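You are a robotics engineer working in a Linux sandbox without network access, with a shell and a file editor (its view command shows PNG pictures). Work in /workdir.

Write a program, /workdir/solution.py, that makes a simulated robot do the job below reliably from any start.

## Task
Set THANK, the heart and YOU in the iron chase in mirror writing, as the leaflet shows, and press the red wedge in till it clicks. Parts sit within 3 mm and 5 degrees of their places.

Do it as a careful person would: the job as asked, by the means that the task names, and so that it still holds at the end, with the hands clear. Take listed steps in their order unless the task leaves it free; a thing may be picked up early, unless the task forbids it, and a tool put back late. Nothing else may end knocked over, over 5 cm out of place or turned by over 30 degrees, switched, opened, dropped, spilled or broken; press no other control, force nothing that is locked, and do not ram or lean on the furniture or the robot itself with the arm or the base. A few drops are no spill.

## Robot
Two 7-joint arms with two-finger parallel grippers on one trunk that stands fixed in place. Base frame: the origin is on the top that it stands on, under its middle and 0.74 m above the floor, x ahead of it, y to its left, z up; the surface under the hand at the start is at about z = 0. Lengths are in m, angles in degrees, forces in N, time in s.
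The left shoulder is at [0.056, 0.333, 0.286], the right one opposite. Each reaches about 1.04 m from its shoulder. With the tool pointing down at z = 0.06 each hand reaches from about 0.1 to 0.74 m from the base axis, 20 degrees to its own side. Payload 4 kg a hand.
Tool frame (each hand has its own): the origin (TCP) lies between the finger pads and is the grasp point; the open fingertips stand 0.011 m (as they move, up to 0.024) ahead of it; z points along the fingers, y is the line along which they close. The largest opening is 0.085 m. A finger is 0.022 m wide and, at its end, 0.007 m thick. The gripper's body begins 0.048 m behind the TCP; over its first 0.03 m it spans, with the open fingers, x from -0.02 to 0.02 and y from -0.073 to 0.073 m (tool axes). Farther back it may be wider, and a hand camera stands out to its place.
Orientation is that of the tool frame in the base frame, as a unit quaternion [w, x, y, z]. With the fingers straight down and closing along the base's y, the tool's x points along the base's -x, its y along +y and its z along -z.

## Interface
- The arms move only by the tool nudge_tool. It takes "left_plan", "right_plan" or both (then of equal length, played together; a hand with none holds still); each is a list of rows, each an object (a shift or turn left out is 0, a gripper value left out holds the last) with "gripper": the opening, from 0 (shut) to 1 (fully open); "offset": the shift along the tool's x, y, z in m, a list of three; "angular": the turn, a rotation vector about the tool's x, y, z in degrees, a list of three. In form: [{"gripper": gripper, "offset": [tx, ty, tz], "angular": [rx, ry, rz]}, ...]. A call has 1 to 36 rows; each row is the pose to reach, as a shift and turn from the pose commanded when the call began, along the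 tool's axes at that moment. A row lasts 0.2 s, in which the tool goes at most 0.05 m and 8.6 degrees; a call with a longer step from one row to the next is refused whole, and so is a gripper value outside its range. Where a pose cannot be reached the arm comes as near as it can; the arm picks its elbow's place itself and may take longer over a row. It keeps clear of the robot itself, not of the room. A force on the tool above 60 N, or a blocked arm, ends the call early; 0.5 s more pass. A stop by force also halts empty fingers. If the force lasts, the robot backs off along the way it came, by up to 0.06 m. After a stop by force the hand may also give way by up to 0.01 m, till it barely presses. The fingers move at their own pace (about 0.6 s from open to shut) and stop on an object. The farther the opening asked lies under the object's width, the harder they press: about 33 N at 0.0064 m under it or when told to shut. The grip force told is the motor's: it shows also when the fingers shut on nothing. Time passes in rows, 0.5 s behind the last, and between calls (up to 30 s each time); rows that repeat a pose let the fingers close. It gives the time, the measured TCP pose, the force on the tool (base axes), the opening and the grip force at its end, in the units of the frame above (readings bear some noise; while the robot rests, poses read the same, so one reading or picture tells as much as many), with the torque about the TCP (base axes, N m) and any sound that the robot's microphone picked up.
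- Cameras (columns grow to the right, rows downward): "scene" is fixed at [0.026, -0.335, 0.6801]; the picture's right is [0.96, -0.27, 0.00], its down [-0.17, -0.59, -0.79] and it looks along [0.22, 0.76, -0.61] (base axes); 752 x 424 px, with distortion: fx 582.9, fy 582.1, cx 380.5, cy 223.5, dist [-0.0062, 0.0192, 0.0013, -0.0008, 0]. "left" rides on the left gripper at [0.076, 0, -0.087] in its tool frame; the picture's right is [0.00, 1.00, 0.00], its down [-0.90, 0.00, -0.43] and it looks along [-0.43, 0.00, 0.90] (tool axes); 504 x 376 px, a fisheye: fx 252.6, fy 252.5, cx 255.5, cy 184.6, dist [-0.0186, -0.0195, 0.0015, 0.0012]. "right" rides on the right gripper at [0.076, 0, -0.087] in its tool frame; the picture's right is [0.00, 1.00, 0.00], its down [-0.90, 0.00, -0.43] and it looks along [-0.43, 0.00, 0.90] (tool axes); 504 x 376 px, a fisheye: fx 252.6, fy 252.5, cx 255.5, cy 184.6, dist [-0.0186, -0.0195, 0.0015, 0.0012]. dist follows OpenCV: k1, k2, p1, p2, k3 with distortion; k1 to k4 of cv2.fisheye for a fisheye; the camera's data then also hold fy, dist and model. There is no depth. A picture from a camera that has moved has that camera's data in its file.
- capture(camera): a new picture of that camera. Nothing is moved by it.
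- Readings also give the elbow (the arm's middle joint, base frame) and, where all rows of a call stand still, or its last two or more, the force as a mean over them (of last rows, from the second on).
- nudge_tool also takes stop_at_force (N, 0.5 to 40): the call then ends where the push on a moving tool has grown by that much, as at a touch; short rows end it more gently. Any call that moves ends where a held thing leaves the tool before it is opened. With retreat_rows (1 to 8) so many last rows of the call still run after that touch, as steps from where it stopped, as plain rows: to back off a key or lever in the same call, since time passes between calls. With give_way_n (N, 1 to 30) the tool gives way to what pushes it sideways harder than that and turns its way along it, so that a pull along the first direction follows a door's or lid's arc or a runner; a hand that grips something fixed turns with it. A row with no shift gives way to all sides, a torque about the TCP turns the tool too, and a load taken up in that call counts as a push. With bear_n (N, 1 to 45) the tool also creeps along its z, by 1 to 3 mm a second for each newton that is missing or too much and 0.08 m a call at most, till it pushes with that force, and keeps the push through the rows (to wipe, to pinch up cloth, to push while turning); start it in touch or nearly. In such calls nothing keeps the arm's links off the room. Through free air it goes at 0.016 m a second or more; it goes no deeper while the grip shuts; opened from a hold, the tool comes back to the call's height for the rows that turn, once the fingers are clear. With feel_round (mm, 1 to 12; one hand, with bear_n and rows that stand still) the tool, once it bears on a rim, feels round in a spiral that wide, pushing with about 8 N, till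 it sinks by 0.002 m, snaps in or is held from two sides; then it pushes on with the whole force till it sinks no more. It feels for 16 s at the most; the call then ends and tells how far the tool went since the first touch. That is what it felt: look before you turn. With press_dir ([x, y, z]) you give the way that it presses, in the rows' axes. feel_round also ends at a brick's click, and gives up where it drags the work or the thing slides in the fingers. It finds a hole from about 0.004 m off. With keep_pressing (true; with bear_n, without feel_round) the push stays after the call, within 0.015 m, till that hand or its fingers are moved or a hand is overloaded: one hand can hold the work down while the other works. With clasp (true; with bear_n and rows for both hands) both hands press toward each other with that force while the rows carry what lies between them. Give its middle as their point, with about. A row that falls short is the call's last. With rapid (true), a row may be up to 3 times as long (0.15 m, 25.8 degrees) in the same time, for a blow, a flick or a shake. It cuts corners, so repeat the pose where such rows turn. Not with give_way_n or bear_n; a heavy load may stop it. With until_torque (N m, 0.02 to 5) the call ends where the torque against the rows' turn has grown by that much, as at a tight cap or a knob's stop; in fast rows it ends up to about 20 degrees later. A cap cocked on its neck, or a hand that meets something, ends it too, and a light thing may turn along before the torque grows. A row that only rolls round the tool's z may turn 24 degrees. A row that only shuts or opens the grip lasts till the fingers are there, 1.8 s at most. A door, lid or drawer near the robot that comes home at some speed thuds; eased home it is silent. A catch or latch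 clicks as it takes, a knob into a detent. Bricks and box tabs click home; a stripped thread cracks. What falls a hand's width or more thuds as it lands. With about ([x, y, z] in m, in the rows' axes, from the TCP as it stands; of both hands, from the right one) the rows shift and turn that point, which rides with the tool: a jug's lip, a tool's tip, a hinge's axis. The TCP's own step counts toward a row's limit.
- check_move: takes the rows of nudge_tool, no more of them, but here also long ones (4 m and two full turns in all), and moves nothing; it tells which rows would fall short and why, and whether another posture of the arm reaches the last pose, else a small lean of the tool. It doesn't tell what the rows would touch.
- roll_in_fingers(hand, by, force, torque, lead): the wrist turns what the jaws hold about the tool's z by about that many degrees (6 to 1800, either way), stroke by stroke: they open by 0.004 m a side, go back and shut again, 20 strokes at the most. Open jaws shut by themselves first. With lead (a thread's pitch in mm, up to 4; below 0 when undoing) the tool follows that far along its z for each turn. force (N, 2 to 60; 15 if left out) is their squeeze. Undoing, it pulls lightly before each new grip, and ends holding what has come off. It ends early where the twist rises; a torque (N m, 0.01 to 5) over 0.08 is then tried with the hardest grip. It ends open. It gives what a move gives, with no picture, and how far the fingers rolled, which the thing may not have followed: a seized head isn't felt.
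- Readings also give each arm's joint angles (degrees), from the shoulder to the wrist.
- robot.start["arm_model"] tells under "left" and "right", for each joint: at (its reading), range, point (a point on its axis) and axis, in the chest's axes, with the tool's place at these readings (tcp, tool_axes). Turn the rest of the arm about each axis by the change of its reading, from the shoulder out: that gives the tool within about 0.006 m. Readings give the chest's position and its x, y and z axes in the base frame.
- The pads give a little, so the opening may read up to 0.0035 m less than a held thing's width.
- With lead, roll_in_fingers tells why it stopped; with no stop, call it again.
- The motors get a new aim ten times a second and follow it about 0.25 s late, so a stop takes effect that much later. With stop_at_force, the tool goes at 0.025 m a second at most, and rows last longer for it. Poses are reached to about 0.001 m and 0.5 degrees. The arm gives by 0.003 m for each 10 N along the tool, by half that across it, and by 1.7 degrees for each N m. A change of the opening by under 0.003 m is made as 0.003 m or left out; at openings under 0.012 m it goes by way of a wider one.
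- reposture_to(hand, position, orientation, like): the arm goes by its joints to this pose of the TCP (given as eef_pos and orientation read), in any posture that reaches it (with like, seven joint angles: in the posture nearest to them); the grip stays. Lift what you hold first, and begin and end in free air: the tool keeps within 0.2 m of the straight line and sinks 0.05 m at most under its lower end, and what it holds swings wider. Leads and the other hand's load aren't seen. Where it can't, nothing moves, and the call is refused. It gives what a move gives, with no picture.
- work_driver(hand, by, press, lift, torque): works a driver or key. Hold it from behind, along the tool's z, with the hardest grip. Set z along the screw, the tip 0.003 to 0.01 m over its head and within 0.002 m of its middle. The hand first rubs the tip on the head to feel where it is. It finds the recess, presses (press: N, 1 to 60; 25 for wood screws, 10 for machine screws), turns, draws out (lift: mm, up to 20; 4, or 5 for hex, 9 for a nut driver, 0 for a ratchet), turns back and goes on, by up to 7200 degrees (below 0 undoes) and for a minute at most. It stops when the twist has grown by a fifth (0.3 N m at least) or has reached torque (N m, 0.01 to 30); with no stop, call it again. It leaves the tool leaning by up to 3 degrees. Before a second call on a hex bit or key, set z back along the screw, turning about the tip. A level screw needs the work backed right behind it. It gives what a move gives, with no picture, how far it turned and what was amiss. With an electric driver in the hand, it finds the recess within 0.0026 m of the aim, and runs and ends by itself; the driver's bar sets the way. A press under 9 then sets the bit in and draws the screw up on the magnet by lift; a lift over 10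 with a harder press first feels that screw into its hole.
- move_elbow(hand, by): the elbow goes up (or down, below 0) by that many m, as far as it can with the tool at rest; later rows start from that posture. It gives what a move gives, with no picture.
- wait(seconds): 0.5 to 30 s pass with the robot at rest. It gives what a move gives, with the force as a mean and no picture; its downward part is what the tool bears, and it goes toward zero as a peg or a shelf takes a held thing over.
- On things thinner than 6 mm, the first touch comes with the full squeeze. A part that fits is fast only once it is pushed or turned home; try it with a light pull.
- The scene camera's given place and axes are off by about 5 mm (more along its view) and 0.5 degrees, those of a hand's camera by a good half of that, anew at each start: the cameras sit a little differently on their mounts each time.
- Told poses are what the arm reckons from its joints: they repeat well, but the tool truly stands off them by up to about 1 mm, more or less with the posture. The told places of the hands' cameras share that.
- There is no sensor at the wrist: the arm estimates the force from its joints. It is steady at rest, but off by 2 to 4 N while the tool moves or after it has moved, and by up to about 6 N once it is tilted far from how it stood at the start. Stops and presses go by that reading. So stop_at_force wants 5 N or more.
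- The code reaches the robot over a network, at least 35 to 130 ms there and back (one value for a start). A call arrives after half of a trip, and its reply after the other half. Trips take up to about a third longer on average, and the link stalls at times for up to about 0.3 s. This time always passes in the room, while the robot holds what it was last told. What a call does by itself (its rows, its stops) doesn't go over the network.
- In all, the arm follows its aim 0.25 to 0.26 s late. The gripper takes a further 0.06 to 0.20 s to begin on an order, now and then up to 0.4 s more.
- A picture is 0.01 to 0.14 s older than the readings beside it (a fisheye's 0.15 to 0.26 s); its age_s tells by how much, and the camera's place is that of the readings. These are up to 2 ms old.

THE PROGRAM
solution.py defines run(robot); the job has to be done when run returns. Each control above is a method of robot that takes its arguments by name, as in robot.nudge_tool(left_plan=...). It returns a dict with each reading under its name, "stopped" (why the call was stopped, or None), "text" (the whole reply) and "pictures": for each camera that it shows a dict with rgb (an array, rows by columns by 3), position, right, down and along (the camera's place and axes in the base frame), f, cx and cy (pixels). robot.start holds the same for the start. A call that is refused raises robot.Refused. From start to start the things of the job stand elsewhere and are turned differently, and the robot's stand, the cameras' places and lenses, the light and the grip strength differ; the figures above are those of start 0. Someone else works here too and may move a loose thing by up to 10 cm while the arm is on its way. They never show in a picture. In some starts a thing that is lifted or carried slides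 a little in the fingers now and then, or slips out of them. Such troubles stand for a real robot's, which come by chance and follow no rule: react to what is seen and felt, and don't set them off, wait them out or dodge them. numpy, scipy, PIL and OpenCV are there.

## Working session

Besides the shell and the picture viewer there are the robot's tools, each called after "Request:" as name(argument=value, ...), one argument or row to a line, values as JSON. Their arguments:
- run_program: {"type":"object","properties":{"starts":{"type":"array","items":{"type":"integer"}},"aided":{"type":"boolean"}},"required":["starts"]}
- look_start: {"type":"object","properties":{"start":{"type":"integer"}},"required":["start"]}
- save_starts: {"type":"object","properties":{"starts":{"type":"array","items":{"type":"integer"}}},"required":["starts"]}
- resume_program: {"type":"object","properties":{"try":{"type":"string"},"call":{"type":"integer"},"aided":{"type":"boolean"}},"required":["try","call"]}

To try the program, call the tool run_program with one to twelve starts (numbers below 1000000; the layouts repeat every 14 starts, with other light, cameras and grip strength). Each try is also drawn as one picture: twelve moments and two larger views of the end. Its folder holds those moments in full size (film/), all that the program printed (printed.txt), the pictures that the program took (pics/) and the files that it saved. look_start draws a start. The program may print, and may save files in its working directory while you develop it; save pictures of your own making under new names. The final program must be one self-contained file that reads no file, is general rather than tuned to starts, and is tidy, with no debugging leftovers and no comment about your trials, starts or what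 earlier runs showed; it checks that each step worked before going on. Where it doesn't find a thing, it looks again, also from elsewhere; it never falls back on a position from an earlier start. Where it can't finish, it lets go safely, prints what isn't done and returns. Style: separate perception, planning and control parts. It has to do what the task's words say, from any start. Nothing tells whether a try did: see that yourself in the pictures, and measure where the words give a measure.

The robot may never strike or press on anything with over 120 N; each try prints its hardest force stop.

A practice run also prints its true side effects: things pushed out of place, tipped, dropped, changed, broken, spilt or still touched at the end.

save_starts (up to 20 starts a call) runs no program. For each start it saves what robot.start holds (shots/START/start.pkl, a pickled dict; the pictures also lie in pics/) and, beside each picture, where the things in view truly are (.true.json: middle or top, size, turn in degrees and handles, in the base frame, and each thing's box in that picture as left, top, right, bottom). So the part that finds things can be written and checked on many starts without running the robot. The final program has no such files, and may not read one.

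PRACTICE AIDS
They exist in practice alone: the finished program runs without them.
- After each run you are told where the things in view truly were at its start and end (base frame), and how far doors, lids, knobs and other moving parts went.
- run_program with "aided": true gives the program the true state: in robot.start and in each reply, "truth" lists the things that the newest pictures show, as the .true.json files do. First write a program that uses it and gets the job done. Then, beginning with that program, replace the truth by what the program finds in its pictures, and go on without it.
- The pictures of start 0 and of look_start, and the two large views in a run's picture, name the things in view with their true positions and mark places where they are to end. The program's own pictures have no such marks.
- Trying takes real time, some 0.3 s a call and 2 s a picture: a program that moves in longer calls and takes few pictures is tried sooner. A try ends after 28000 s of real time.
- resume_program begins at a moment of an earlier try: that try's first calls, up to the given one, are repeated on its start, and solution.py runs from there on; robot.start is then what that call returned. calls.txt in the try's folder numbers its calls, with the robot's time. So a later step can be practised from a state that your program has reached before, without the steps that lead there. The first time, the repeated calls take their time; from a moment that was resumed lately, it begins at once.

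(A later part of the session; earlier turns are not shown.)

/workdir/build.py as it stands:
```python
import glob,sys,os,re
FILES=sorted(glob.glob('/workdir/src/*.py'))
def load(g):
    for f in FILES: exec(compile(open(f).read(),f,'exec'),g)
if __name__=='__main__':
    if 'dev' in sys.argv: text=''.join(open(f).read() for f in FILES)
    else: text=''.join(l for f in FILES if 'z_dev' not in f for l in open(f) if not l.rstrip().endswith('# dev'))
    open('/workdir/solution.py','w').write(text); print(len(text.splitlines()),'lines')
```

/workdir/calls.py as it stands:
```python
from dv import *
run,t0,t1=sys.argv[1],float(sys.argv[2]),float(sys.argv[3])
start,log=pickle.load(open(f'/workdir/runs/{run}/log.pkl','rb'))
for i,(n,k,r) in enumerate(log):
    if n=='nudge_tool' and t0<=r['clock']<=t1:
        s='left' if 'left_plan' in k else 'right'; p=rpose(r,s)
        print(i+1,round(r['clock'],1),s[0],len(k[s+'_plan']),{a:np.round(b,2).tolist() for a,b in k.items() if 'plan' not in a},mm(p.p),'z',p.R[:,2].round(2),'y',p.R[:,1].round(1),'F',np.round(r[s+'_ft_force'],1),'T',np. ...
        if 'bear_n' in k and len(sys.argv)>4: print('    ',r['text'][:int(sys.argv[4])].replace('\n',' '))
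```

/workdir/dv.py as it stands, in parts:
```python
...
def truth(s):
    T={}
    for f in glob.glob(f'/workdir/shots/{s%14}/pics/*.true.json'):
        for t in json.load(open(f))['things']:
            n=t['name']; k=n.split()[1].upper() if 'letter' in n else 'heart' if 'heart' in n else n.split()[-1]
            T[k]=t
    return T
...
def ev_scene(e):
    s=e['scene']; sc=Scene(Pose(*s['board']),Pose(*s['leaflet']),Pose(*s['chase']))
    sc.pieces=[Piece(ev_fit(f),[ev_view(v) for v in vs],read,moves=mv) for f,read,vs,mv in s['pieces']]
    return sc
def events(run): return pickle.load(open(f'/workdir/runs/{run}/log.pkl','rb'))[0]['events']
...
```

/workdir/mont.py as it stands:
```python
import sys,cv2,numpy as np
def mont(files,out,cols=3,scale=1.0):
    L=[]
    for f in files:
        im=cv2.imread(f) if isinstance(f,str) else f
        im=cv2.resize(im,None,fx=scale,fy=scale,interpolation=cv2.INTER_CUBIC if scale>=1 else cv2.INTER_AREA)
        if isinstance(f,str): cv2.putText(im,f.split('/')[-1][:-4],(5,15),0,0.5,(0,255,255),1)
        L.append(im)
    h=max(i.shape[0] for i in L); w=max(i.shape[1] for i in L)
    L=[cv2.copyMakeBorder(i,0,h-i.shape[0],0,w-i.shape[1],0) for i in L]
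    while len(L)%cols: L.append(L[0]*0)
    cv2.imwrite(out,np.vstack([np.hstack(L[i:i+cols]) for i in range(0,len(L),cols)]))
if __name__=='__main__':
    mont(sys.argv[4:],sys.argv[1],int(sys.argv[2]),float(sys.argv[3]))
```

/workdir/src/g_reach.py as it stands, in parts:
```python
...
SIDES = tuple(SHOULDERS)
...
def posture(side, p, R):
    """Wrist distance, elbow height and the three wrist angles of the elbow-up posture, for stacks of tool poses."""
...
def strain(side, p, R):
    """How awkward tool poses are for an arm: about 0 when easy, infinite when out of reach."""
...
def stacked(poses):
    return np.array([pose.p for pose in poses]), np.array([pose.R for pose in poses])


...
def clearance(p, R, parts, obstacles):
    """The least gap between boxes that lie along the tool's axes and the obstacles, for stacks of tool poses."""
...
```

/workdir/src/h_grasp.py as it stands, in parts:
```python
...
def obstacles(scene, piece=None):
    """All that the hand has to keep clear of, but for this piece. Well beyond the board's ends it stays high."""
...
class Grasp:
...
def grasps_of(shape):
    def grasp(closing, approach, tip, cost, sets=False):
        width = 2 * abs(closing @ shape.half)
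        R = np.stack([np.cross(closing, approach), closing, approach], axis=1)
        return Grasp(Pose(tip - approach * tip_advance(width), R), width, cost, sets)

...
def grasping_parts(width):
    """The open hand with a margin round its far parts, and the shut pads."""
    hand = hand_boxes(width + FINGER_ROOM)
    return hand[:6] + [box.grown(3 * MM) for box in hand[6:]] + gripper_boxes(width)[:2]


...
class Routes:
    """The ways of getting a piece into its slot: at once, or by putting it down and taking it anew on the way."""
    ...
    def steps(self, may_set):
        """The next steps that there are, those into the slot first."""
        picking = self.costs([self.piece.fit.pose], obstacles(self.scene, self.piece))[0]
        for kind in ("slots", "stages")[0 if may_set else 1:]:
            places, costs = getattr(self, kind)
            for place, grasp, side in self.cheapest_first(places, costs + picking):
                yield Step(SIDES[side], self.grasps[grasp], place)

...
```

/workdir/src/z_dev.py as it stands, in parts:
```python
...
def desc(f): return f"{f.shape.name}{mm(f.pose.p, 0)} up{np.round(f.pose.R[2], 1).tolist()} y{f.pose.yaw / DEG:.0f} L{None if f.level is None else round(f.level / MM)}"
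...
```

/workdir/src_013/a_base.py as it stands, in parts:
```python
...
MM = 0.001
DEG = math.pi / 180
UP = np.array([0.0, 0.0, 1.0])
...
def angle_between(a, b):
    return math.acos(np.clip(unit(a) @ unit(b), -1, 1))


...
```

```bash
cd /workdir; export OMP_NUM_THREADS=1 OPENBLAS_NUM_THREADS=1; cat > t4.py <<'E'
from dv import *
print(truth(6)['K'])
ev=events('015_start48')
e=[e for e in ev if 'scene' in e and e.get('kind',e.get('what'))]
print(ev[0].keys())
e=[e for e in ev if e['t']<325][-1] if 't' in ev[0] else None
print(e.keys())
E
python3 t4.py; cat src/z_dev.py
```

```text
{'name': 'letter k block', 'centre': [0.135, 0.382, 0.011], 'size': [0.021, 0.028, 0.023], 'yaw': 38.0, 'tilt': 90, 'foot_top_z': [0.0, 0.021], 'box': [192, -18, 214, 0]}
dict_keys(['old', 'fit', 'index', 'read', 'kind', 't', 'views', 'scene'])
dict_keys(['old', 'fit', 'index', 'read', 'kind', 't', 'views', 'scene'])


# dev
import pickle, time, os
CLOCK = [0.0]
def mm(x, d=1): return np.round(np.asarray(x) / MM, d).tolist()
def rel(a, b):
    return f"d{mm(b.to_local(a.p))} r{np.round(turn_vector(b.R.T @ a.R) / DEG, 1).tolist()}"
def desc(f): return f"{f.shape.name}{mm(f.pose.p, 0)} up{np.round(f.pose.R[2], 1).tolist()} y{f.pose.yaw / DEG:.0f} L{None if f.level is None else round(f.level / MM)}"
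HOOK = [None]; LOG = ["log.txt"]
EVENTS = []
def dpose(p): return (p.p, p.R)
def dfit(f): return (f.shape.name, dpose(f.pose), f.level)
def dview(v):
    d = {k: getattr(v, k) for k in ("rgb", "focal", "centre", "dist", "fisheye")}
    return dict(d, bias=v.bias.copy(), told=dpose(v.told), hand=[(dpose(b.pose), b.half) for b in v.hand], load=[(dpose(b.pose), b.half) for b in v.load])
def record(kind, sc, views, **more):
    if LOG[0] == "log.txt":
        EVENTS.append(dict(more, kind=kind, t=CLOCK[0], views=[dview(v) for v in views], scene=dict(board=dpose(sc.board), leaflet=dpose(sc.leaflet), chase=dpose(sc.chase), pieces=[(dfit(p.fit), p.read, [], p.moves) for p in sc.pieces])))
def note(kind, *a):
    if HOOK[0]: HOOK[0](kind, *a)
    t = ""
    if kind == "identify":
        p, fits, patches, sc, old = a; b = p.fit; record(kind, sc, [q.view for q in patches], old=dfit(old), fit=dfit(b), index=sc.pieces.index(p), read=p.read); r = next((f for f in fits if not f.agrees_with(b)), b)
        t = f"{desc(b)} n{len(patches)} miss{missed_share(patches, b):.2f} rival {r.shape.name} {r.doubt / b.doubt:.2f}"
    elif kind == "gone": t = f"{desc(a[0].fit)} {a[1].distance:.2f}"; record(kind, a[2], [a[1].view], index=a[2].pieces.index(a[0]))
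    elif kind == "unseen": t = desc(a[0].fit)
    elif kind == "confirm": t = f"{a[0].name} {rel(a[1].pose, a[0].fit.pose)} miss{missed_share(a[2], a[1]):.2f} vis{a[2][0].visible:.2f}"
    elif kind == "chase": t = f"{rel(a[1], a[0])} share{a[2]:.2f}"
    elif kind == "hold":
        sc, view, tool, load, shifts, costs, seen = a; record(kind, sc, [view], tool=dpose(tool), load=dfit(load))
        far, firm = costs[seen > 3.5 * MM].min(), costs[seen < 2 * MM].min()
        t = f"{load.shape.name} best{mm(shifts[costs.argmin()] @ tool.R)} ratio {far / firm:.2f} firm {firm:.0f}" + " SLID" * int(far < 0.6 * firm)
    elif kind == "stopped": t = f"{a[0].side} {mm(a[0].pose.p - a[1].p)} F{np.round(a[0].reading('ft_force'), 1).tolist()} {str(a[0].reply['stopped'])[:110]}"
    elif kind == "check":
        if "every row is in reach" in a[0]["text"]: return
        t = a[0]["text"][:160].replace("\n", " ")
    elif kind == "picked": t = f"{a[0].name} err{mm(a[1].pose.p - a[2].p)} short{a[3] / MM:.1f} w{a[1].width / MM:.1f}"
    elif kind in ("touch", "over rim", "entry", "slid", "on wedge", "pressed"):
        t = f"err{mm(a[0].pose.p - a[1].p)} a{a[0].pose.angle_to(a[1]) / DEG:.1f} F{np.round(a[0].reading('ft_force'), 1).tolist()} {[round(float(x), 4) for x in a[2:]]} {a[0].heard}"
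    elif kind == "action": t = f"--- {a[1]} pieces {''.join((p.name[0].lower() if len(p.name) > 1 else p.name) + ('' if p.read else '?') for p in a[0].scene.pieces)}"
    elif kind == "step":
        p, s = a
        t = f"{desc(p.fit)} none" if s is None else f"{desc(p.fit)} {s.side} w{s.grasp.width / MM:.0f} tilt {angle_between((p.fit.pose * s.grasp.tool).R[:, 2], -UP) / DEG:.0f}>{angle_between((s.place.pose * s.grasp.tool).R[:, 2], -UP) / DEG:.0f} to {desc(s.place)}"
    elif kind == "line": t = " ".join(f"{p.name}{mm(a[0].slot(p.name).to_local(p.fit.pose.p)[:2])}" for p in a[0].pieces if p.name in LINE)
    else: t = str(a)
    with open(LOG[0], "a") as f: print(f"{CLOCK[0]:.0f} {kind}: {t}", file=f)
class Recorder:
    def __init__(self, robot):
        self.robot, self.start, self.Refused, self.log = robot, robot.start, robot.Refused, []
    def __getattr__(self, name):
        def call(**k):
            r = getattr(self.robot, name)(**k); self.log.append((name, k, r)); CLOCK[0] = r.get("clock", CLOCK[0]); return r
        return call
    def save(self):
        if not getattr(self.robot, "replay", False) is True: pickle.dump((dict(self.start, events=EVENTS), self.log), open("log.pkl", "wb"))
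_run = run
def run(robot):
    r = Recorder(robot)
    try: _run(r)
    finally: r.save()
```

```bash
cd /workdir; export OMP_NUM_THREADS=1 OPENBLAS_NUM_THREADS=1; cat > t4.py <<'E'
from dv import *
ev=events(sys.argv[1]); T=float(sys.argv[2])
e=[e for e in ev if e['t']<T and e['kind']=='identify'][-1]
sc=ev_scene(e); pc=sc.pieces[e['index']]; print(desc(pc.fit), 'board',sc.board.p, sc.board.yaw/DEG)
things=obstacles(sc,pc)
for g in grasps_of(pc.fit.shape):
    t=pc.fit.pose*g.tool; tilt=angle_between(t.R[:,2],-UP)/DEG
    if tilt>65: continue
    gaps=[clearance(*stacked([t]),grasping_parts(g.width),[b])[0] for b in things]; i=int(np.argmin(gaps))
    if gaps[i]<-6*MM: continue
    part=int(np.argmin([clearance(*stacked([t]),[q],[things[i]])[0] for q in grasping_parts(g.width)]))
    o=''
    for s in SIDES:
        d,el,sw,be,ro=posture(s,t.p,t.R); o+=f' | {s[0]} d{d:.3f} sw{sw/DEG:.0f} be{be/DEG:.0f} ro{ro/DEG:.0f} st{float(strain(s,t.p,t.R)):.2f}/{float(strain(s,t.p+UP*0.045,t.R)):.2f}'
    print(f'w{g.width/MM:.0f} c{g.cost:.2f} tilt{tilt:.0f} z{np.round(t.R[:,2],2)} x{np.round(t.R[:,0],1)} gap{gaps[i]/MM:.1f} ob{i} part{part}',o)
E
python3 t4.py 015_start48 325
```

```text
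K[137.0, 381.0, 10.0] up[1.0, 0.0, 0.0] y0 L0 board [0.28 0.3  0.  ] -89.99439493083331
w28 c0.00 tilt0 z[ 0. -0. -1.] x[ 1.  -0.1  0. ] gap-0.0 ob6 part7  | l d0.107 sw0 be-51 ro38 stinf/inf | r d0.717 sw-0 be80 ro88 stinf/inf
w28 c0.08 tilt0 z[ 0. -0. -1.] x[ 1.  -0.1  0. ] gap-0.0 ob6 part7  | l d0.109 sw0 be-43 ro38 stinf/inf | r d0.718 sw-0 be80 ro88 stinf/inf
w28 c0.25 tilt0 z[ 0. -0. -1.] x[ 1.  -0.1  0. ] gap-0.0 ob6 part7  | l d0.111 sw0 be-37 ro38 stinf/inf | r d0.718 sw-0 be80 ro88 stinf/inf
w28 c0.00 tilt15 z[-0.26  0.02 -0.97] x[ 1.  -0.1 -0.3] gap3.8 ob0 part11  | l d0.174 sw33 be5 ro-13 stinf/inf | r d0.724 sw14 be84 ro81 stinf/inf
w28 c0.08 tilt15 z[-0.26  0.02 -0.97] x[ 1.  -0.1 -0.3] gap5.1 ob1 part0  | l d0.176 sw27 be6 ro-8 stinf/inf | r d0.725 sw14 be85 ro81 stinf/inf
w28 c0.25 tilt15 z[-0.26  0.02 -0.97] x[ 1.  -0.1 -0.3] gap5.1 ob1 part0  | l d0.178 sw24 be7 ro-5 stinf/inf | r d0.725 sw14 be85 ro81 stinf/inf
w28 c0.00 tilt30 z[-0.5   0.04 -0.87] x[ 0.9 -0.1 -0.5] gap1.5 ob0 part11  | l d0.245 sw13 be26 ro0 stinf/inf | r d0.739 sw27 be98 ro80 stinf/inf
w28 c0.08 tilt30 z[-0.5   0.04 -0.87] x[ 0.9 -0.1 -0.5] gap3.5 ob1 part2  | l d0.247 sw12 be27 ro1 stinf/inf | r d0.740 sw27 be98 ro80 stinf/inf
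w28 c0.25 tilt30 z[-0.5   0.04 -0.87] x[ 0.9 -0.1 -0.5] gap3.9 ob1 part0  | l d0.249 sw12 be28 ro1 stinf/inf | r d0.740 sw27 be98 ro80 stinf/inf
w28 c0.00 tilt0 z[ 0. -0. -1.] x[-1.   0.1 -0. ] gap-0.0 ob6 part10  | l d0.107 sw0 be-51 ro-142 stinf/inf | r d0.717 sw-0 be80 ro-92 stinf/inf
w28 c0.08 tilt0 z[ 0. -0. -1.] x[-1.   0.1 -0. ] gap-0.0 ob6 part10  | l d0.109 sw0 be-43 ro-142 stinf/inf | r d0.718 sw-0 be80 ro-92 stinf/inf
w28 c0.25 tilt0 z[ 0. -0. -1.] x[-1.   0.1 -0. ] gap-0.0 ob6 part10  | l d0.111 sw0 be-37 ro-142 stinf/inf | r d0.718 sw-0 be80 ro-92 stinf/inf
w28 c0.00 tilt15 z[-0.26  0.02 -0.97] x[-1.   0.1  0.3] gap-6.0 ob6 part9  | l d0.174 sw33 be5 ro-193 stinf/inf | r d0.724 sw14 be84 ro-99 stinf/inf
w28 c0.08 tilt15 z[-0.26  0.02 -0.97] x[-1.   0.1  0.3] gap-6.0 ob6 part9  | l d0.176 sw27 be6 ro-188 stinf/inf | r d0.725 sw14 be85 ro-99 stinf/inf
w28 c0.25 tilt15 z[-0.26  0.02 -0.97] x[-1.   0.1  0.3] gap-6.0 ob6 part9  | l d0.178 sw24 be7 ro-185 stinf/inf | r d0.725 sw14 be85 ro-99 stinf/inf
w28 c0.00 tilt30 z[-0.5   0.04 -0.87] x[-0.9  0.1  0.5] gap-2.9 ob6 part9  | l d0.245 sw13 be26 ro-180 stinf/inf | r d0.739 sw27 be98 ro-100 stinf/inf
w28 c0.08 tilt30 z[-0.5   0.04 -0.87] x[-0.9  0.1  0.5] gap-0.9 ob6 part9  | l d0.247 sw12 be27 ro-179 stinf/inf | r d0.740 sw27 be98 ro-100 stinf/inf
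w28 c0.25 tilt30 z[-0.5   0.04 -0.87] x[-0.9  0.1  0.5] gap0.8 ob6 part9  | l d0.249 sw12 be28 ro-179 stinf/inf | r d0.740 sw27 be98 ro-100 stinf/inf
w28 c0.00 tilt45 z[-0.7   0.05 -0.71] x[-0.7  0.1  0.7] gap-0.1 ob0 part11  | l d0.315 sw10 be43 ro-179 stinf/inf | r d0.760 sw39 be101 ro-103 stinf/inf
w28 c0.08 tilt45 z[-0.7   0.05 -0.71] x[-0.7  0.1  0.7] gap1.3 ob1 part3  | l d0.317 sw9 be44 ro-179 stinf/inf | r d0.761 sw39 be102 ro-103 stinf/inf
w28 c0.25 tilt45 z[-0.7   0.05 -0.71] x[-0.7  0.1  0.7] gap1.3 ob1 part3  | l d0.319 sw9 be45 ro-179 stinf/inf | r d0.762 sw39 be102 ro-103 stinf/inf
w23 c0.40 tilt0 z[ 0.  0. -1.] x[0.1 1.  0. ] gap-0.0 ob6 part6  | l d0.107 sw-0 be-57 ro-52 stinf/inf | r d0.717 sw0 be80 ro-2 stinf/inf
w23 c0.48 tilt0 z[ 0.  0. -1.] x[0.1 1.  0. ] gap-0.0 ob6 part6  | l d0.109 sw-0 be-45 ro-52 stinf/inf | r d0.718 sw0 be80 ro-2 stinf/inf
w23 c0.65 tilt0 z[ 0.  0. -1.] x[0.1 1.  0. ] gap-0.0 ob6 part6  | l d0.111 sw-0 be-39 ro-52 stinf/inf | r d0.718 sw0 be80 ro-2 stinf/inf
w23 c0.40 tilt15 z[-0.02 -0.26 -0.97] x[ 0.1  1.  -0.3] gap-4.5 ob1 part1  | l d0.165 sw44 be-7 ro-70 stinf/inf | r d0.802 sw-0 be108 ro-2 stinf/inf
w23 c0.48 tilt15 z[-0.02 -0.26 -0.97] x[ 0.1  1.  -0.3] gap-0.7 ob1 part1  | l d0.167 sw-46 be7 ro20 stinf/inf | r d0.803 sw-0 be108 ro-2 stinf/inf
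w23 c0.65 tilt15 z[-0.02 -0.26 -0.97] x[ 0.1  1.  -0.3] gap1.6 ob6 part8  | l d0.169 sw-39 be7 ro13 stinf/inf | r d0.804 sw-0 be109 ro-2 stinf/inf
w23 c0.40 tilt30 z[-0.04 -0.5  -0.87] x[ 0.1  0.9 -0.5] gap-5.7 ob1 part1  | l d0.233 sw-19 be23 ro1 stinf/inf | r d0.880 sw-1 be121 ro-2 stinf/inf
w23 c0.48 tilt30 z[-0.04 -0.5  -0.87] x[ 0.1  0.9 -0.5] gap-3.4 ob1 part1  | l d0.235 sw-18 be25 ro0 stinf/inf | r d0.882 sw-1 be121 ro-2 stinf/inf
w23 c0.65 tilt30 z[-0.04 -0.5  -0.87] x[ 0.1  0.9 -0.5] gap-0.3 ob1 part1  | l d0.237 sw-17 be26 ro-1 stinf/inf | r d0.884 sw-1 be121 ro-2 stinf/inf
w23 c0.40 tilt45 z[-0.05 -0.7  -0.71] x[ 0.1  0.7 -0.7] gap-5.9 ob1 part1  | l d0.302 sw-13 be41 ro-0 st0.00/0.00 | r d0.949 sw-1 be132 ro-2 stinf/inf
w23 c0.48 tilt45 z[-0.05 -0.7  -0.71] x[ 0.1  0.7 -0.7] gap-5.8 ob1 part1  | l d0.304 sw-13 be42 ro-1 st0.00/0.00 | r d0.951 sw-1 be133 ro-2 stinf/inf
w23 c0.65 tilt45 z[-0.05 -0.7  -0.71] x[ 0.1  0.7 -0.7] gap-3.3 ob1 part1  | l d0.306 sw-13 be43 ro-1 st0.00/0.00 | r d0.954 sw-1 be133 ro-2 stinf/inf
w23 c0.40 tilt0 z[ 0.  0. -1.] x[-0.1 -1.  -0. ] gap-0.0 ob6 part6  | l d0.107 sw-0 be-57 ro128 stinf/inf | r d0.717 sw0 be80 ro178 stinf/inf
w23 c0.48 tilt0 z[ 0.  0. -1.] x[-0.1 -1.  -0. ] gap-0.0 ob6 part6  | l d0.109 sw-0 be-45 ro128 stinf/inf | r d0.718 sw0 be80 ro178 stinf/inf
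w23 c0.65 tilt0 z[ 0.  0. -1.] x[-0.1 -1.  -0. ] gap-0.0 ob6 part6  | l d0.111 sw-0 be-39 ro128 stinf/inf | r d0.718 sw0 be80 ro178 stinf/inf
w23 c0.40 tilt30 z[-0.04 -0.5  -0.87] x[-0.1 -0.9  0.5] gap-5.7 ob1 part0  | l d0.233 sw-19 be23 ro181 stinf/inf | r d0.880 sw-1 be121 ro178 stinf/inf
w23 c0.48 tilt30 z[-0.04 -0.5  -0.87] x[-0.1 -0.9  0.5] gap-3.4 ob1 part0  | l d0.235 sw-18 be25 ro180 stinf/inf | r d0.882 sw-1 be121 ro178 stinf/inf
w23 c0.65 tilt30 z[-0.04 -0.5  -0.87] x[-0.1 -0.9  0.5] gap-0.3 ob1 part0  | l d0.237 sw-17 be26 ro179 stinf/inf | r d0.884 sw-1 be121 ro178 stinf/inf
w23 c0.40 tilt45 z[-0.05 -0.7  -0.71] x[-0.1 -0.7  0.7] gap-5.9 ob1 part0  | l d0.302 sw-13 be41 ro180 stinf/inf | r d0.949 sw-1 be132 ro178 stinf/inf
w23 c0.48 tilt45 z[-0.05 -0.7  -0.71] x[-0.1 -0.7  0.7] gap-5.8 ob1 part0  | l d0.304 sw-13 be42 ro179 stinf/inf | r d0.951 sw-1 be133 ro178 stinf/inf
w23 c0.65 tilt45 z[-0.05 -0.7  -0.71] x[-0.1 -0.7  0.7] gap-3.3 ob1 part0  | l d0.306 sw-13 be43 ro179 stinf/inf | r d0.954 sw-1 be133 ro178 stinf/inf
w23 c0.65 tilt60 z[-0.07 -0.86 -0.5 ] x[-0.  -0.5  0.9] gap-5.9 ob1 part0  | l d0.372 sw-11 be58 ro179 stinf/inf | r d1.012 sw-2 be144 ro178 stinf/inf
```

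```bash
cd /workdir; export OMP_NUM_THREADS=1 OPENBLAS_NUM_THREADS=1; grep -n " Y" runs/015_start52/log.txt | cut -c1-170 | head -50; cat runs/015_start52/printed.txt; grep -c check runs/015_start52/log.txt; grep check runs/015_start52/log.txt | head -5; tail -3 runs/015_start52/log.txt
```

```text
3:58 identify: Y[389.0, 620.0, 18.0] up[0.3, 0.4, 0.9] y-152 LNone n4 miss0.04 rival T 1.52
7:58 identify: A[200.0, 147.0, 20.0] up[0.0, 0.0, 1.0] y-155 L9 n4 miss0.04 rival Y 1.51
24:107 identify: T[255.0, 204.0, 26.0] up[-0.0, -0.0, 1.0] y-89 L14 n1 miss0.06 rival Y 3.12
50:157 identify: A[200.0, 147.0, 20.0] up[0.0, 0.0, 1.0] y-155 L9 n4 miss0.04 rival Y 2.83
58:177 identify: A[256.0, 247.0, 26.0] up[-0.0, 0.0, 1.0] y-89 L14 n1 miss0.10 rival Y 1.92
74:208 identify: K[160.0, 295.0, 20.0] up[0.0, 0.0, 1.0] y-99 L9 n4 miss0.05 rival Y 4.39
80:224 identify: K[185.0, 122.0, 20.0] up[-0.0, -0.0, 1.0] y-90 L9 n1 miss0.04 rival Y 2.58
84:230 identify: K[185.0, 122.0, 20.0] up[-0.0, -0.0, 1.0] y-90 L9 n2 miss0.07 rival Y 2.51
115:310 action: --- Y pieces w?YS?SOETHANKh
116:320 step: Y[389.0, 620.0, 18.0] up[0.3, 0.4, 0.9] y-152 LNone left w22 tilt 17>15 to Y[201.0, 121.0, 20.0] up[0.0, 0.0, 1.0] y-90 L9
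117:324 gone: Y[389.0, 620.0, 18.0] up[0.3, 0.4, 0.9] y-152 LNone 0.17
118:324 identify: Y[442.0, 663.0, 12.0] up[0.0, 0.0, 1.0] y-179 L0 n1 miss0.06 rival heart 2.81
119:324 action: --- Y pieces w?S?SOETHANKhY
120:324 step: Y[442.0, 663.0, 12.0] up[0.0, 0.0, 1.0] y-179 L0 none
121:324 action: --- Y pieces w?S?SOETHANKhY?
122:335 action: --- Y pieces w?S?SOETHANKhY?
123:344 confirm: Y d[0.2, -0.6, 0.0] r[0.0, 0.0, 0.1] miss0.02 vis1.00
124:344 identify: Y[442.0, 664.0, 12.0] up[0.0, 0.0, 1.0] y-179 L0 n3 miss0.04 rival heart 3.57
125:344 action: --- Y pieces w?S?SOETHANKhY
126:344 step: Y[442.0, 664.0, 12.0] up[0.0, 0.0, 1.0] y-179 L0 none
127:344 action: --- Y pieces w?S?SOETHANKhY?
128:353 confirm: Y d[-0.2, -0.1, 0.0] r[0.0, 0.0, 0.2] miss0.02 vis1.00
129:353 identify: Y[442.0, 664.0, 12.0] up[0.0, 0.0, 1.0] y-179 L0 n2 miss0.03 rival A 4.63
130:353 action: --- Y pieces w?S?SOETHANKhY
131:353 step: Y[442.0, 664.0, 12.0] up[0.0, 0.0, 1.0] y-179 L0 none
132:353 action: --- Y pieces w?S?SOETHANKhY?
133:361 confirm: Y d[0.0, -0.2, 0.0] r[0.0, 0.0, 0.3] miss0.02 vis1.00
134:361 identify: Y[442.0, 664.0, 12.0] up[0.0, 0.0, 1.0] y-179 L0 n2 miss0.03 rival A 4.66
135:361 action: --- Y pieces w?S?SOETHANKhY
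136:361 step: Y[442.0, 664.0, 12.0] up[0.0, 0.0, 1.0] y-179 L0 none
137:361 action: --- Y pieces w?S?SOETHANKhY?
138:370 confirm: Y d[-0.0, -0.1, 0.0] r[0.0, 0.0, -0.2] miss0.02 vis1.00
139:370 identify: Y[442.0, 664.0, 12.0] up[0.0, 0.0, 1.0] y-179 L0 n2 miss0.03 rival A 4.45
140:370 action: --- Y pieces w?S?SOETHANKhY
141:370 step: Y[442.0, 664.0, 12.0] up[0.0, 0.0, 1.0] y-179 L0 none
142:370 action: --- Y pieces w?S?SOETHANKhY?
143:379 confirm: Y d[-0.0, -0.0, 0.0] r[0.0, 0.0, -0.1] miss0.02 vis1.00
144:379 identify: Y[442.0, 664.0, 12.0] up[0.0, 0.0, 1.0] y-179 L0 n2 miss0.02 rival A 4.66
145:379 action: --- Y pieces w?S?SOETHANKhY
146:379 step: Y[442.0, 664.0, 12.0] up[0.0, 0.0, 1.0] y-179 L0 none
147:379 action: --- Y pieces w?S?SOETHANKhY?
148:389 confirm: Y d[0.0, -0.0, 0.0] r[0.0, 0.0, -0.0] miss0.02 vis1.00
149:389 identify: Y[442.0, 664.0, 12.0] up[0.0, 0.0, 1.0] y-179 L0 n2 miss0.03 rival A 4.46
150:389 action: --- Y pieces w?S?SOETHANKhY
151:389 step: Y[442.0, 664.0, 12.0] up[0.0, 0.0, 1.0] y-179 L0 none
152:389 action: --- Y pieces w?S?SOETHANKhY?
153:399 confirm: Y d[-0.0, -0.0, 0.0] r[0.0, 0.0, -0.1] miss0.02 vis1.00
154:399 identify: Y[442.0, 664.0, 12.0] up[0.0, 0.0, 1.0] y-179 L0 n2 miss0.03 rival A 4.52
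155:399 action: --- Y pieces w?S?SOETHANKhY
156:399 step: Y[442.0, 664.0, 12.0] up[0.0, 0.0, 1.0] y-179 L0 none
Stopped because Y can't be taken up. Not done: Y isn't set, O isn't set, U isn't set, wedge isn't set, the wedge hasn't clicked.
0
425 confirm: Y d[-0.1, -0.0, 0.0] r[0.0, 0.0, -0.4] miss0.02 vis1.00
425 identify: Y[442.0, 664.0, 12.0] up[0.0, 0.0, 1.0] y-179 L0 n2 miss0.02 rival A 4.75
425 action: --- Y pieces w?S?SOETHANKhY
```

```bash
cd /workdir; export OMP_NUM_THREADS=1 OPENBLAS_NUM_THREADS=1; python3 t4.py 015_start52 345 | cut -c1-200 | head -50; cat >> t4.py <<'E'
print('leaflet',sc.leaflet.p,sc.leaflet.yaw/DEG)
r=Routes(sc,pc); S=list(itertools.islice(r.steps(True),60)); print(len(S))
for s in S[:12]: print(s.side,s.grasp.width,desc(s.place), np.round((pc.fit.pose*s.grasp.tool).R[:,0],1))
E
python3 t4.py 015_start52 345 | tail -14; python3 calls.py 015_start52 344 346 | cut -c1-200| head -20
```

```text
Y[442.0, 664.0, 12.0] up[0.0, 0.0, 1.0] y-179 L0 board [0.28 0.3  0.  ] -89.9851167338637
w22 c0.00 tilt30 z[-0.01  0.5  -0.87] x[-0.   0.9  0.5] gap1.3 ob0 part11  | l d0.421 sw60 be29 ro-122 st0.34/0.24 | r d0.914 sw13 be64 ro-28 stinf/inf
w22 c0.08 tilt30 z[-0.01  0.5  -0.87] x[-0.   0.9  0.5] gap4.7 ob0 part11  | l d0.420 sw60 be30 ro-121 st0.34/0.24 | r d0.913 sw13 be64 ro-28 stinf/inf
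w22 c0.25 tilt30 z[-0.01  0.5  -0.87] x[-0.   0.9  0.5] gap7.8 ob0 part11  | l d0.419 sw59 be30 ro-121 st0.33/0.23 | r d0.911 sw13 be64 ro-28 stinf/inf
w22 c0.00 tilt15 z[-0.    0.26 -0.97] x[-0.   1.   0.3] gap3.5 ob0 part11  | l d0.459 sw24 be27 ro-78 st0.00/0.00 | r d0.987 sw6 be79 ro-24 stinf/inf
w22 c0.08 tilt15 z[-0.    0.26 -0.97] x[-0.   1.   0.3] gap7.4 ob0 part11  | l d0.459 sw23 be28 ro-78 st0.00/0.00 | r d0.986 sw6 be79 ro-24 stinf/inf
w22 c0.25 tilt15 z[-0.    0.26 -0.97] x[-0.   1.   0.3] gap10.8 ob0 part11  | l d0.459 sw23 be28 ro-78 st0.00/0.00 | r d0.986 sw6 be79 ro-24 stinf/inf
w22 c0.00 tilt0 z[-0.  0. -1.] x[-0.  1.  0.] gap-0.0 ob7 part9  | l d0.510 sw0 be41 ro-50 st0.00/0.00 | r d1.066 sw0 be93 ro-22 stinf/inf
w22 c0.08 tilt0 z[-0.  0. -1.] x[-0.  1.  0.] gap-0.0 ob7 part9  | l d0.510 sw0 be41 ro-50 st0.00/0.00 | r d1.066 sw0 be93 ro-22 stinf/inf
w22 c0.25 tilt0 z[-0.  0. -1.] x[-0.  1.  0.] gap-0.0 ob7 part9  | l d0.511 sw0 be41 ro-50 st0.00/0.00 | r d1.066 sw0 be93 ro-22 stinf/inf
w22 c0.00 tilt15 z[-0.    0.26 -0.97] x[ 0.  -1.  -0.3] gap3.5 ob0 part11  | l d0.459 sw24 be27 ro102 st0.07/0.10 | r d0.987 sw6 be79 ro156 stinf/inf
w22 c0.08 tilt15 z[-0.    0.26 -0.97] x[ 0.  -1.  -0.3] gap7.4 ob0 part11  | l d0.459 sw23 be28 ro102 st0.07/0.10 | r d0.986 sw6 be79 ro156 stinf/inf
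w22 c0.25 tilt15 z[-0.    0.26 -0.97] x[ 0.  -1.  -0.3] gap9.5 ob2 part9  | l d0.459 sw23 be28 ro102 st0.07/0.10 | r d0.986 sw6 be79 ro156 stinf/inf
w22 c0.00 tilt0 z[-0.  0. -1.] x[ 0. -1. -0.] gap6.2 ob0 part11  | l d0.510 sw0 be41 ro130 st0.24/0.24 | r d1.066 sw0 be93 ro158 stinf/inf
w22 c0.08 tilt0 z[-0.  0. -1.] x[ 0. -1. -0.] gap10.2 ob0 part11  | l d0.510 sw0 be41 ro130 st0.24/0.24 | r d1.066 sw0 be93 ro158 stinf/inf
w22 c0.25 tilt0 z[-0.  0. -1.] x[ 0. -1. -0.] gap13.7 ob0 part11  | l d0.511 sw0 be41 ro130 st0.24/0.24 | r d1.066 sw0 be93 ro158 stinf/inf
w28 c0.00 tilt60 z[-0.87 -0.02 -0.5 ] x[-0.5 -0.   0.9] gap-2.1 ob7 part6  | l d0.756 sw28 be134 ro-139 stinf/inf | r d1.206 sw48 be116 ro-109 stinf/inf
w28 c0.08 tilt60 z[-0.87 -0.02 -0.5 ] x[-0.5 -0.   0.9] gap-2.1 ob7 part6  | l d0.759 sw28 be134 ro-139 stinf/inf | r d1.208 sw48 be117 ro-109 stinf/inf
w28 c0.25 tilt60 z[-0.87 -0.02 -0.5 ] x[-0.5 -0.   0.9] gap-2.2 ob7 part6  | l d0.761 sw28 be135 ro-139 stinf/inf | r d1.210 sw48 be117 ro-109 stinf/inf
w28 c0.00 tilt45 z[-0.71 -0.01 -0.71] x[-0.7 -0.   0.7] gap-1.8 ob7 part6  | l d0.703 sw18 be107 ro-152 stinf/inf | r d1.173 sw36 be111 ro-112 stinf/inf
w28 c0.08 tilt45 z[-0.71 -0.01 -0.71] x[-0.7 -0.   0.7] gap-1.8 ob7 part6  | l d0.705 sw18 be108 ro-151 stinf/inf | r d1.174 sw36 be111 ro-112 stinf/inf
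w28 c0.25 tilt45 z[-0.71 -0.01 -0.71] x[-0.7 -0.   0.7] gap-1.9 ob7 part6  | l d0.707 sw18 be109 ro-151 stinf/inf | r d1.176 sw36 be111 ro-112 stinf/inf
w28 c0.00 tilt30 z[-0.5  -0.01 -0.87] x[-0.9 -0.   0.5] gap-1.4 ob7 part6  | l d0.642 sw13 be83 ro-153 stinf/inf | r d1.137 sw24 be105 ro-114 stinf/inf
w28 c0.08 tilt30 z[-0.5  -0.01 -0.87] x[-0.9 -0.   0.5] gap-1.4 ob7 part6  | l d0.644 sw13 be84 ro-153 stinf/inf | r d1.138 sw24 be105 ro-114 stinf/inf
w28 c0.25 tilt30 z[-0.5  -0.01 -0.87] x[-0.9 -0.   0.5] gap-1.5 ob7 part6  | l d0.645 sw13 be84 ro-153 stinf/inf | r d1.139 sw24 be105 ro-114 stinf/inf
w28 c0.00 tilt15 z[-0.26 -0.   -0.97] x[-1.  -0.   0.3] gap-0.9 ob7 part6  | l d0.576 sw9 be61 ro-150 stinf/inf | r d1.100 sw12 be99 ro-114 stinf/inf
w28 c0.08 tilt15 z[-0.26 -0.   -0.97] x[-1.  -0.   0.3] gap-0.9 ob7 part6  | l d0.578 sw9 be62 ro-150 stinf/inf | r d1.101 sw12 be99 ro-114 stinf/inf
w28 c0.25 tilt15 z[-0.26 -0.   -0.97] x[-1.  -0.   0.3] gap-0.9 ob7 part6  | l d0.579 sw9 be62 ro-150 stinf/inf | r d1.101 sw12 be99 ro-114 stinf/inf
w28 c0.00 tilt0 z[-0. -0. -1.] x[-1. -0.  0.] gap-0.0 ob7 part6  | l d0.510 sw0 be41 ro-140 st0.30/0.30 | r d1.066 sw0 be93 ro-112 stinf/inf
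w28 c0.08 tilt0 z[-0. -0. -1.] x[-1. -0.  0.] gap-0.0 ob7 part6  | l d0.510 sw0 be41 ro-140 st0.30/0.30 | r d1.066 sw0 be93 ro-112 stinf/inf
w28 c0.25 tilt0 z[-0. -0. -1.] x[-1. -0.  0.] gap-0.0 ob7 part6  | l d0.511 sw0 be41 ro-140 st0.30/0.30 | r d1.066 sw0 be93 ro-112 stinf/inf
w28 c0.00 tilt15 z[ 0.26  0.   -0.97] x[-1.  -0.  -0.3] gap0.0 ob7 part6  | l d0.447 sw-23 be23 ro-113 st0.14/0.17 | r d1.036 sw-13 be88 ro-109 stinf/inf
w28 c0.08 tilt15 z[ 0.26  0.   -0.97] x[-1.  -0.  -0.3] gap0.1 ob7 part6  | l d0.447 sw-23 be24 ro-113 st0.14/0.17 | r d1.036 sw-13 be88 ro-109 stinf/inf
w28 c0.25 tilt15 z[ 0.26  0.   -0.97] x[-1.  -0.  -0.3] gap0.1 ob7 part6  | l d0.447 sw-22 be24 ro-113 st0.14/0.17 | r d1.036 sw-13 be88 ro-109 stinf/inf
w28 c0.00 tilt30 z[ 0.5   0.01 -0.87] x[-0.9 -0.  -0.5] gap0.4 ob7 part6  | l d0.396 sw-73 be24 ro-56 st0.22/0.15 | r d1.014 sw-27 be84 ro-105 stinf/inf
w28 c0.08 tilt30 z[ 0.5   0.01 -0.87] x[-0.9 -0.  -0.5] gap0.4 ob7 part6  | l d0.395 sw-72 be25 ro-56 st0.21/0.15 | r d1.014 sw-27 be84 ro-105 stinf/inf
w28 c0.25 tilt30 z[ 0.5   0.01 -0.87] x[-0.9 -0.  -0.5] gap0.4 ob7 part6  | l d0.394 sw-71 be25 ro-57 st0.21/0.14 | r d1.013 sw-27 be84 ro-105 stinf/inf
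w28 c0.00 tilt45 z[ 0.71  0.01 -0.71] x[-0.7 -0.  -0.7] gap-0.4 ob0 part11  | l d0.364 sw64 be-42 ro-182 stinf/inf | r d1.001 sw-41 be81 ro-99 stinf/inf
w28 c0.08 tilt45 z[ 0.71  0.01 -0.71] x[-0.7 -0.  -0.7] gap0.7 ob7 part6  | l d0.363 sw64 be-42 ro-182 stinf/inf | r d1.001 sw-41 be82 ro-99 stinf/inf
w28 c0.25 tilt45 z[ 0.71  0.01 -0.71] x[-0.7 -0.  -0.7] gap0.8 ob7 part6  | l d0.361 sw65 be-42 ro-182 stinf/inf | r d1.000 sw-41 be82 ro-99 stinf/inf
w28 c0.00 tilt45 z[-0.71 -0.01 -0.71] x[ 0.7  0.  -0.7] gap-1.8 ob7 part6  | l d0.703 sw18 be107 ro28 st0.09/inf | r d1.173 sw36 be111 ro68 stinf/inf
w28 c0.08 tilt45 z[-0.71 -0.01 -0.71] x[ 0.7  0.  -0.7] gap-1.8 ob7 part6  | l d0.705 sw18 be108 ro29 st0.11/inf | r d1.174 sw36 be111 ro68 stinf/inf
w28 c0.25 tilt45 z[-0.71 -0.01 -0.71] x[ 0.7  0.  -0.7] gap-1.9 ob7 part6  | l d0.707 sw18 be109 ro29 st0.13/inf | r d1.176 sw36 be111 ro68 stinf/inf
w28 c0.00 tilt30 z[-0.5  -0.01 -0.87] x[ 0.9  0.  -0.5] gap-1.4 ob7 part6  | l d0.642 sw13 be83 ro27 st0.00/0.00 | r d1.137 sw24 be105 ro66 stinf/inf
w28 c0.08 tilt30 z[-0.5  -0.01 -0.87] x[ 0.9  0.  -0.5] gap-1.4 ob7 part6  | l d0.644 sw13 be84 ro27 st0.00/0.00 | r d1.138 sw24 be105 ro66 stinf/inf
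w28 c0.25 tilt30 z[-0.5  -0.01 -0.87] x[ 0.9  0.  -0.5] gap-1.5 ob7 part6  | l d0.645 sw13 be84 ro27 st0.00/0.00 | r d1.139 sw24 be105 ro66 stinf/inf
w28 c0.00 tilt15 z[-0.26 -0.   -0.97] x[ 1.   0.  -0.3] gap-0.9 ob7 part6  | l d0.576 sw9 be61 ro30 st0.00/0.00 | r d1.100 sw12 be99 ro66 stinf/inf
w28 c0.08 tilt15 z[-0.26 -0.   -0.97] x[ 1.   0.  -0.3] gap-0.9 ob7 part6  | l d0.578 sw9 be62 ro30 st0.00/0.00 | r d1.101 sw12 be99 ro66 stinf/inf
w28 c0.25 tilt15 z[-0.26 -0.   -0.97] x[ 1.   0.  -0.3] gap-0.9 ob7 part6  | l d0.579 sw9 be62 ro30 st0.00/0.00 | r d1.101 sw12 be99 ro66 stinf/inf
w28 c0.00 tilt0 z[-0. -0. -1.] x[ 1.  0. -0.] gap-0.0 ob7 part6  | l d0.510 sw0 be41 ro40 st0.00/0.00 | r d1.066 sw0 be93 ro68 stinf/inf
leaflet [0.4 0.3 0. ] 0.014883266136291528
60
left 0.022 Y[246.0, 106.0, 20.0] up[0.0, 0.0, 1.0] y-150 L9 [ 0. -1. -0.]
left 0.022 Y[246.0, 106.0, 20.0] up[0.0, 0.0, 1.0] y180 L9 [ 0. -1. -0.]
left 0.022 Y[246.0, 106.0, 20.0] up[0.0, 0.0, 1.0] y-120 L9 [ 0. -1. -0.]
left 0.022 Y[246.0, 106.0, 20.0] up[0.0, 0.0, 1.0] y-90 L9 [ 0. -1. -0.]
left 0.022 Y[246.0, 106.0, 20.0] up[0.0, 0.0, 1.0] y-60 L9 [ 0. -1. -0.]
left 0.022 Y[246.0, 106.0, 20.0] up[0.0, 0.0, 1.0] y150 L9 [ 0. -1. -0.]
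left 0.022 Y[201.0, 31.0, 20.0] up[0.0, 0.0, 1.0] y180 L9 [ 0. -1. -0.]
left 0.022 Y[201.0, 31.0, 20.0] up[0.0, 0.0, 1.0] y-150 L9 [ 0. -1. -0.]
left 0.022 Y[201.0, 31.0, 20.0] up[0.0, 0.0, 1.0] y-120 L9 [ 0. -1. -0.]
left 0.022 Y[201.0, 31.0, 20.0] up[0.0, 0.0, 1.0] y-90 L9 [ 0. -1. -0.]
left 0.022 Y[201.0, 31.0, 20.0] up[0.0, 0.0, 1.0] y-60 L9 [ 0. -1. -0.]
left 0.022 Y[246.0, 106.0, 20.0] up[0.0, 0.0, 1.0] y-150 L9 [ 0.  -1.  -0.3]
308 344.0 l 13 {} [471.0, 646.7, 74.9] z [-0.  0. -1.] y [ 0.5  0.9 -0. ] F [-1.1 -0.1  1.6] T [-0.09 -0.16 -0.08] w 34.0  
```

```bash
cd /workdir; export OMP_NUM_THREADS=1 OPENBLAS_NUM_THREADS=1; grep -n "wedge" runs/015_start46/log.txt | cut -c1-170 | head -70; cat runs/015_start46/printed.txt
```

```text
8:63 identify: wedge[261.0, 140.0, 19.0] up[0.0, 0.0, 1.0] y96 L9 n4 miss0.04 rival wedge 1.92
197:580 action: --- wedge pieces SwETHANKhYOU
208:587 line: wedge[258.0, 6.0] T[0.1, -0.0] H[0.8, 0.1] A[1.0, -0.2] N[0.9, -0.0] K[1.0, -0.0] heart[1.1, -0.3] Y[-0.6, -0.4] O[-2.1, -0.3] U[-2.1, -0.3]
209:587 action: --- wedge pieces SwETHANKhYOU
210:587 step: wedge[261.0, 140.0, 19.0] up[0.0, 0.0, 1.0] y96 L9 right w28 tilt 12>12 to wedge[255.0, 398.0, 24.0] up[0.0, 0.0, 1.0] y90 L14
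211:593 confirm: wedge d[-0.6, 0.5, 0.0] r[0.0, 0.0, -0.3] miss0.07 vis1.00
212:593 identify: wedge[261.0, 140.0, 19.0] up[0.0, 0.0, 1.0] y97 L9 n4 miss0.03 rival wedge 1.27
213:600 picked: wedge err[-0.4, 0.0, 1.0] short0.9 w28.1
214:604 hold: wedge best[-3.0, 0.0, 12.0] ratio 0.93 firm 71
219:612 confirm: wedge d[-0.4, 1.0, 0.0] r[0.0, 0.0, 1.2] miss0.01 vis0.80
220:612 identify: wedge[255.0, 397.0, 24.0] up[-0.0, -0.0, 1.0] y90 L14 n1 miss0.01 rival wedge 0.94
221:619 on wedge: err[0.6, 0.9, 2.2] a0.4 F[0.1, 1.1, 0.4] [] 
233:629 identify: wedge[255.0, 400.0, 23.0] up[1.0, -0.0, 0.0] y104 L14 n2 miss0.01 rival wedge 1.16
234:629 line: T[-0.4, -0.1] H[0.2, -0.2] A[0.7, -0.4] N[0.6, -0.2] K[0.8, -0.2] heart[0.7, -0.4] Y[0.6, -0.3] O[0.1, -0.2] U[0.2, -0.3] wedge[-2.4, -0.1]
235:629 action: --- wedge pieces SETHANKhYOUw?
236:640 action: --- wedge pieces SETHANKhYOUw?
237:640 action: --- wedge pieces SETHANKhYOUw?
238:647 confirm: wedge d[0.0, 1.9, -0.0] r[-0.6, 0.0, -0.0] miss0.04 vis0.72
239:647 identify: wedge[255.0, 400.0, 23.0] up[1.0, 0.0, -0.0] y-77 L14 n3 miss0.02 rival wedge 1.06
240:647 action: --- wedge pieces SETHANKhYOUw?
241:647 step: wedge[255.0, 400.0, 23.0] up[1.0, 0.0, -0.0] y-77 L14 none
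242:647 action: --- wedge pieces SETHANKhYOU
243:656 action: --- wedge pieces SETHANKhYOU
244:665 action: --- wedge pieces SETHANKhYOU
245:669 action: --- wedge pieces SETHANKhYOU
246:676 action: --- wedge pieces SETHANKhYOU
247:680 action: --- wedge pieces SETHANKhYOU
248:689 action: --- wedge pieces SETHANKhYOU
249:692 action: --- wedge pieces SETHANKhYOU
250:695 action: --- wedge pieces SETHANKhYOU
251:706 identify: wedge[254.0, 403.0, 35.0] up[0.0, -0.0, 1.0] y102 L25 n1 miss0.36 rival wedge 1.00
252:706 try_slot: ('wedge', [])
253:706 action: --- wedge pieces SETHANKhYOUw
254:714 step: wedge[254.0, 403.0, 35.0] up[0.0, -0.0, 1.0] y102 L25 right w28 tilt 18>18 to wedge[255.0, 398.0, 24.0] up[0.0, 0.0, 1.0] y90 L14
255:721 confirm: wedge d[-2.0, 0.4, 0.0] r[-0.0, 0.0, -11.9] miss0.04 vis0.94
256:721 identify: wedge[252.0, 401.0, 36.0] up[-1.0, 0.3, 0.1] y157 LNone n1 miss0.01 rival wedge 1.20
257:721 action: --- wedge pieces SETHANKhYOUw?
258:721 action: --- wedge pieces SETHANKhYOUw?
259:733 confirm: wedge d[2.9, 11.6, -4.9] r[-5.8, 1.7, 0.6] miss0.31 vis0.87
260:733 identify: wedge[249.0, 397.0, 23.0] up[1.0, 0.0, 0.0] y0 L14 n1 miss0.08 rival wedge 1.05
261:733 action: --- wedge pieces SETHANKhYOUw?
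262:736 confirm: wedge d[0.0, 3.8, 0.1] r[2.3, 0.0, 0.0] miss0.02 vis0.66
263:736 identify: wedge[253.0, 397.0, 23.0] up[1.0, 0.0, 0.0] y0 L14 n2 miss0.04 rival wedge 0.94
264:736 action: --- wedge pieces SETHANKhYOUw?
265:751 confirm: wedge d[0.0, 1.8, 1.1] r[0.4, 0.0, 0.0] miss0.02 vis0.62
266:751 identify: wedge[255.0, 398.0, 24.0] up[0.0, 0.0, 1.0] y89 L14 n3 miss0.04 rival wedge 1.11
267:751 action: --- wedge pieces SETHANKhYOUw?
278:766 identify: wedge[255.0, 400.0, 23.0] up[1.0, 0.0, 0.0] y0 L14 n2 miss0.01 rival wedge 1.22
279:766 line: T[0.4, -0.0] H[0.8, 0.1] A[1.2, -0.2] N[1.2, -0.2] K[1.3, -0.1] heart[0.8, -0.4] Y[1.3, -0.2] O[0.8, -0.1] U[0.8, -0.2] wedge[-1.8, -0.1]
280:766 action: --- wedge pieces SETHANKhYOUw?
281:766 step: wedge[255.0, 400.0, 23.0] up[1.0, 0.0, 0.0] y0 L14 none
282:766 action: --- wedge pieces SETHANKhYOU
283:776 action: --- wedge pieces SETHANKhYOU
284:780 action: --- wedge pieces SETHANKhYOU
285:783 action: --- wedge pieces SETHANKhYOU
286:790 action: --- wedge pieces SETHANKhYOU
287:794 action: --- wedge pieces SETHANKhYOU
288:803 action: --- wedge pieces SETHANKhYOU
289:806 action: --- wedge pieces SETHANKhYOU
290:808 action: --- wedge pieces SETHANKhYOU
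291:820 identify: wedge[256.0, 402.0, 35.0] up[0.0, 0.0, 1.0] y100 L25 n1 miss0.30 rival wedge 1.00
292:820 try_slot: ('wedge', [])
293:820 action: --- wedge pieces SETHANKhYOUw
294:827 step: wedge[256.0, 402.0, 35.0] up[0.0, 0.0, 1.0] y100 L25 right w28 tilt 18>18 to wedge[255.0, 398.0, 24.0] up[0.0, 0.0, 1.0] y90 L14
295:833 confirm: wedge d[-0.8, 1.2, 0.0] r[-0.0, -0.0, -8.6] miss0.04 vis0.94
296:833 identify: wedge[255.0, 401.0, 35.0] up[-0.0, -0.0, 1.0] y97 L25 n2 miss0.15 rival wedge 0.88
297:839 picked: wedge err[0.1, -0.2, 0.4] short0.3 w18.0
298:842 confirm: wedge d[-0.5, -0.1, 0.0] r[-0.0, -0.0, -0.0] miss0.03 vis0.94
299:842 identify: wedge[257.0, 400.0, 37.0] up[-0.9, -0.3, 0.1] y21 LNone n1 miss0.02 rival wedge 1.18
300:842 action: --- wedge pieces SETHANKhYOUw?
The grasp of wedge missed.
The grasp of wedge missed.
The grasp of wedge missed.
The grasp of wedge missed.
The grasp of wedge missed.
The line is set and the wedge has clicked in.
```

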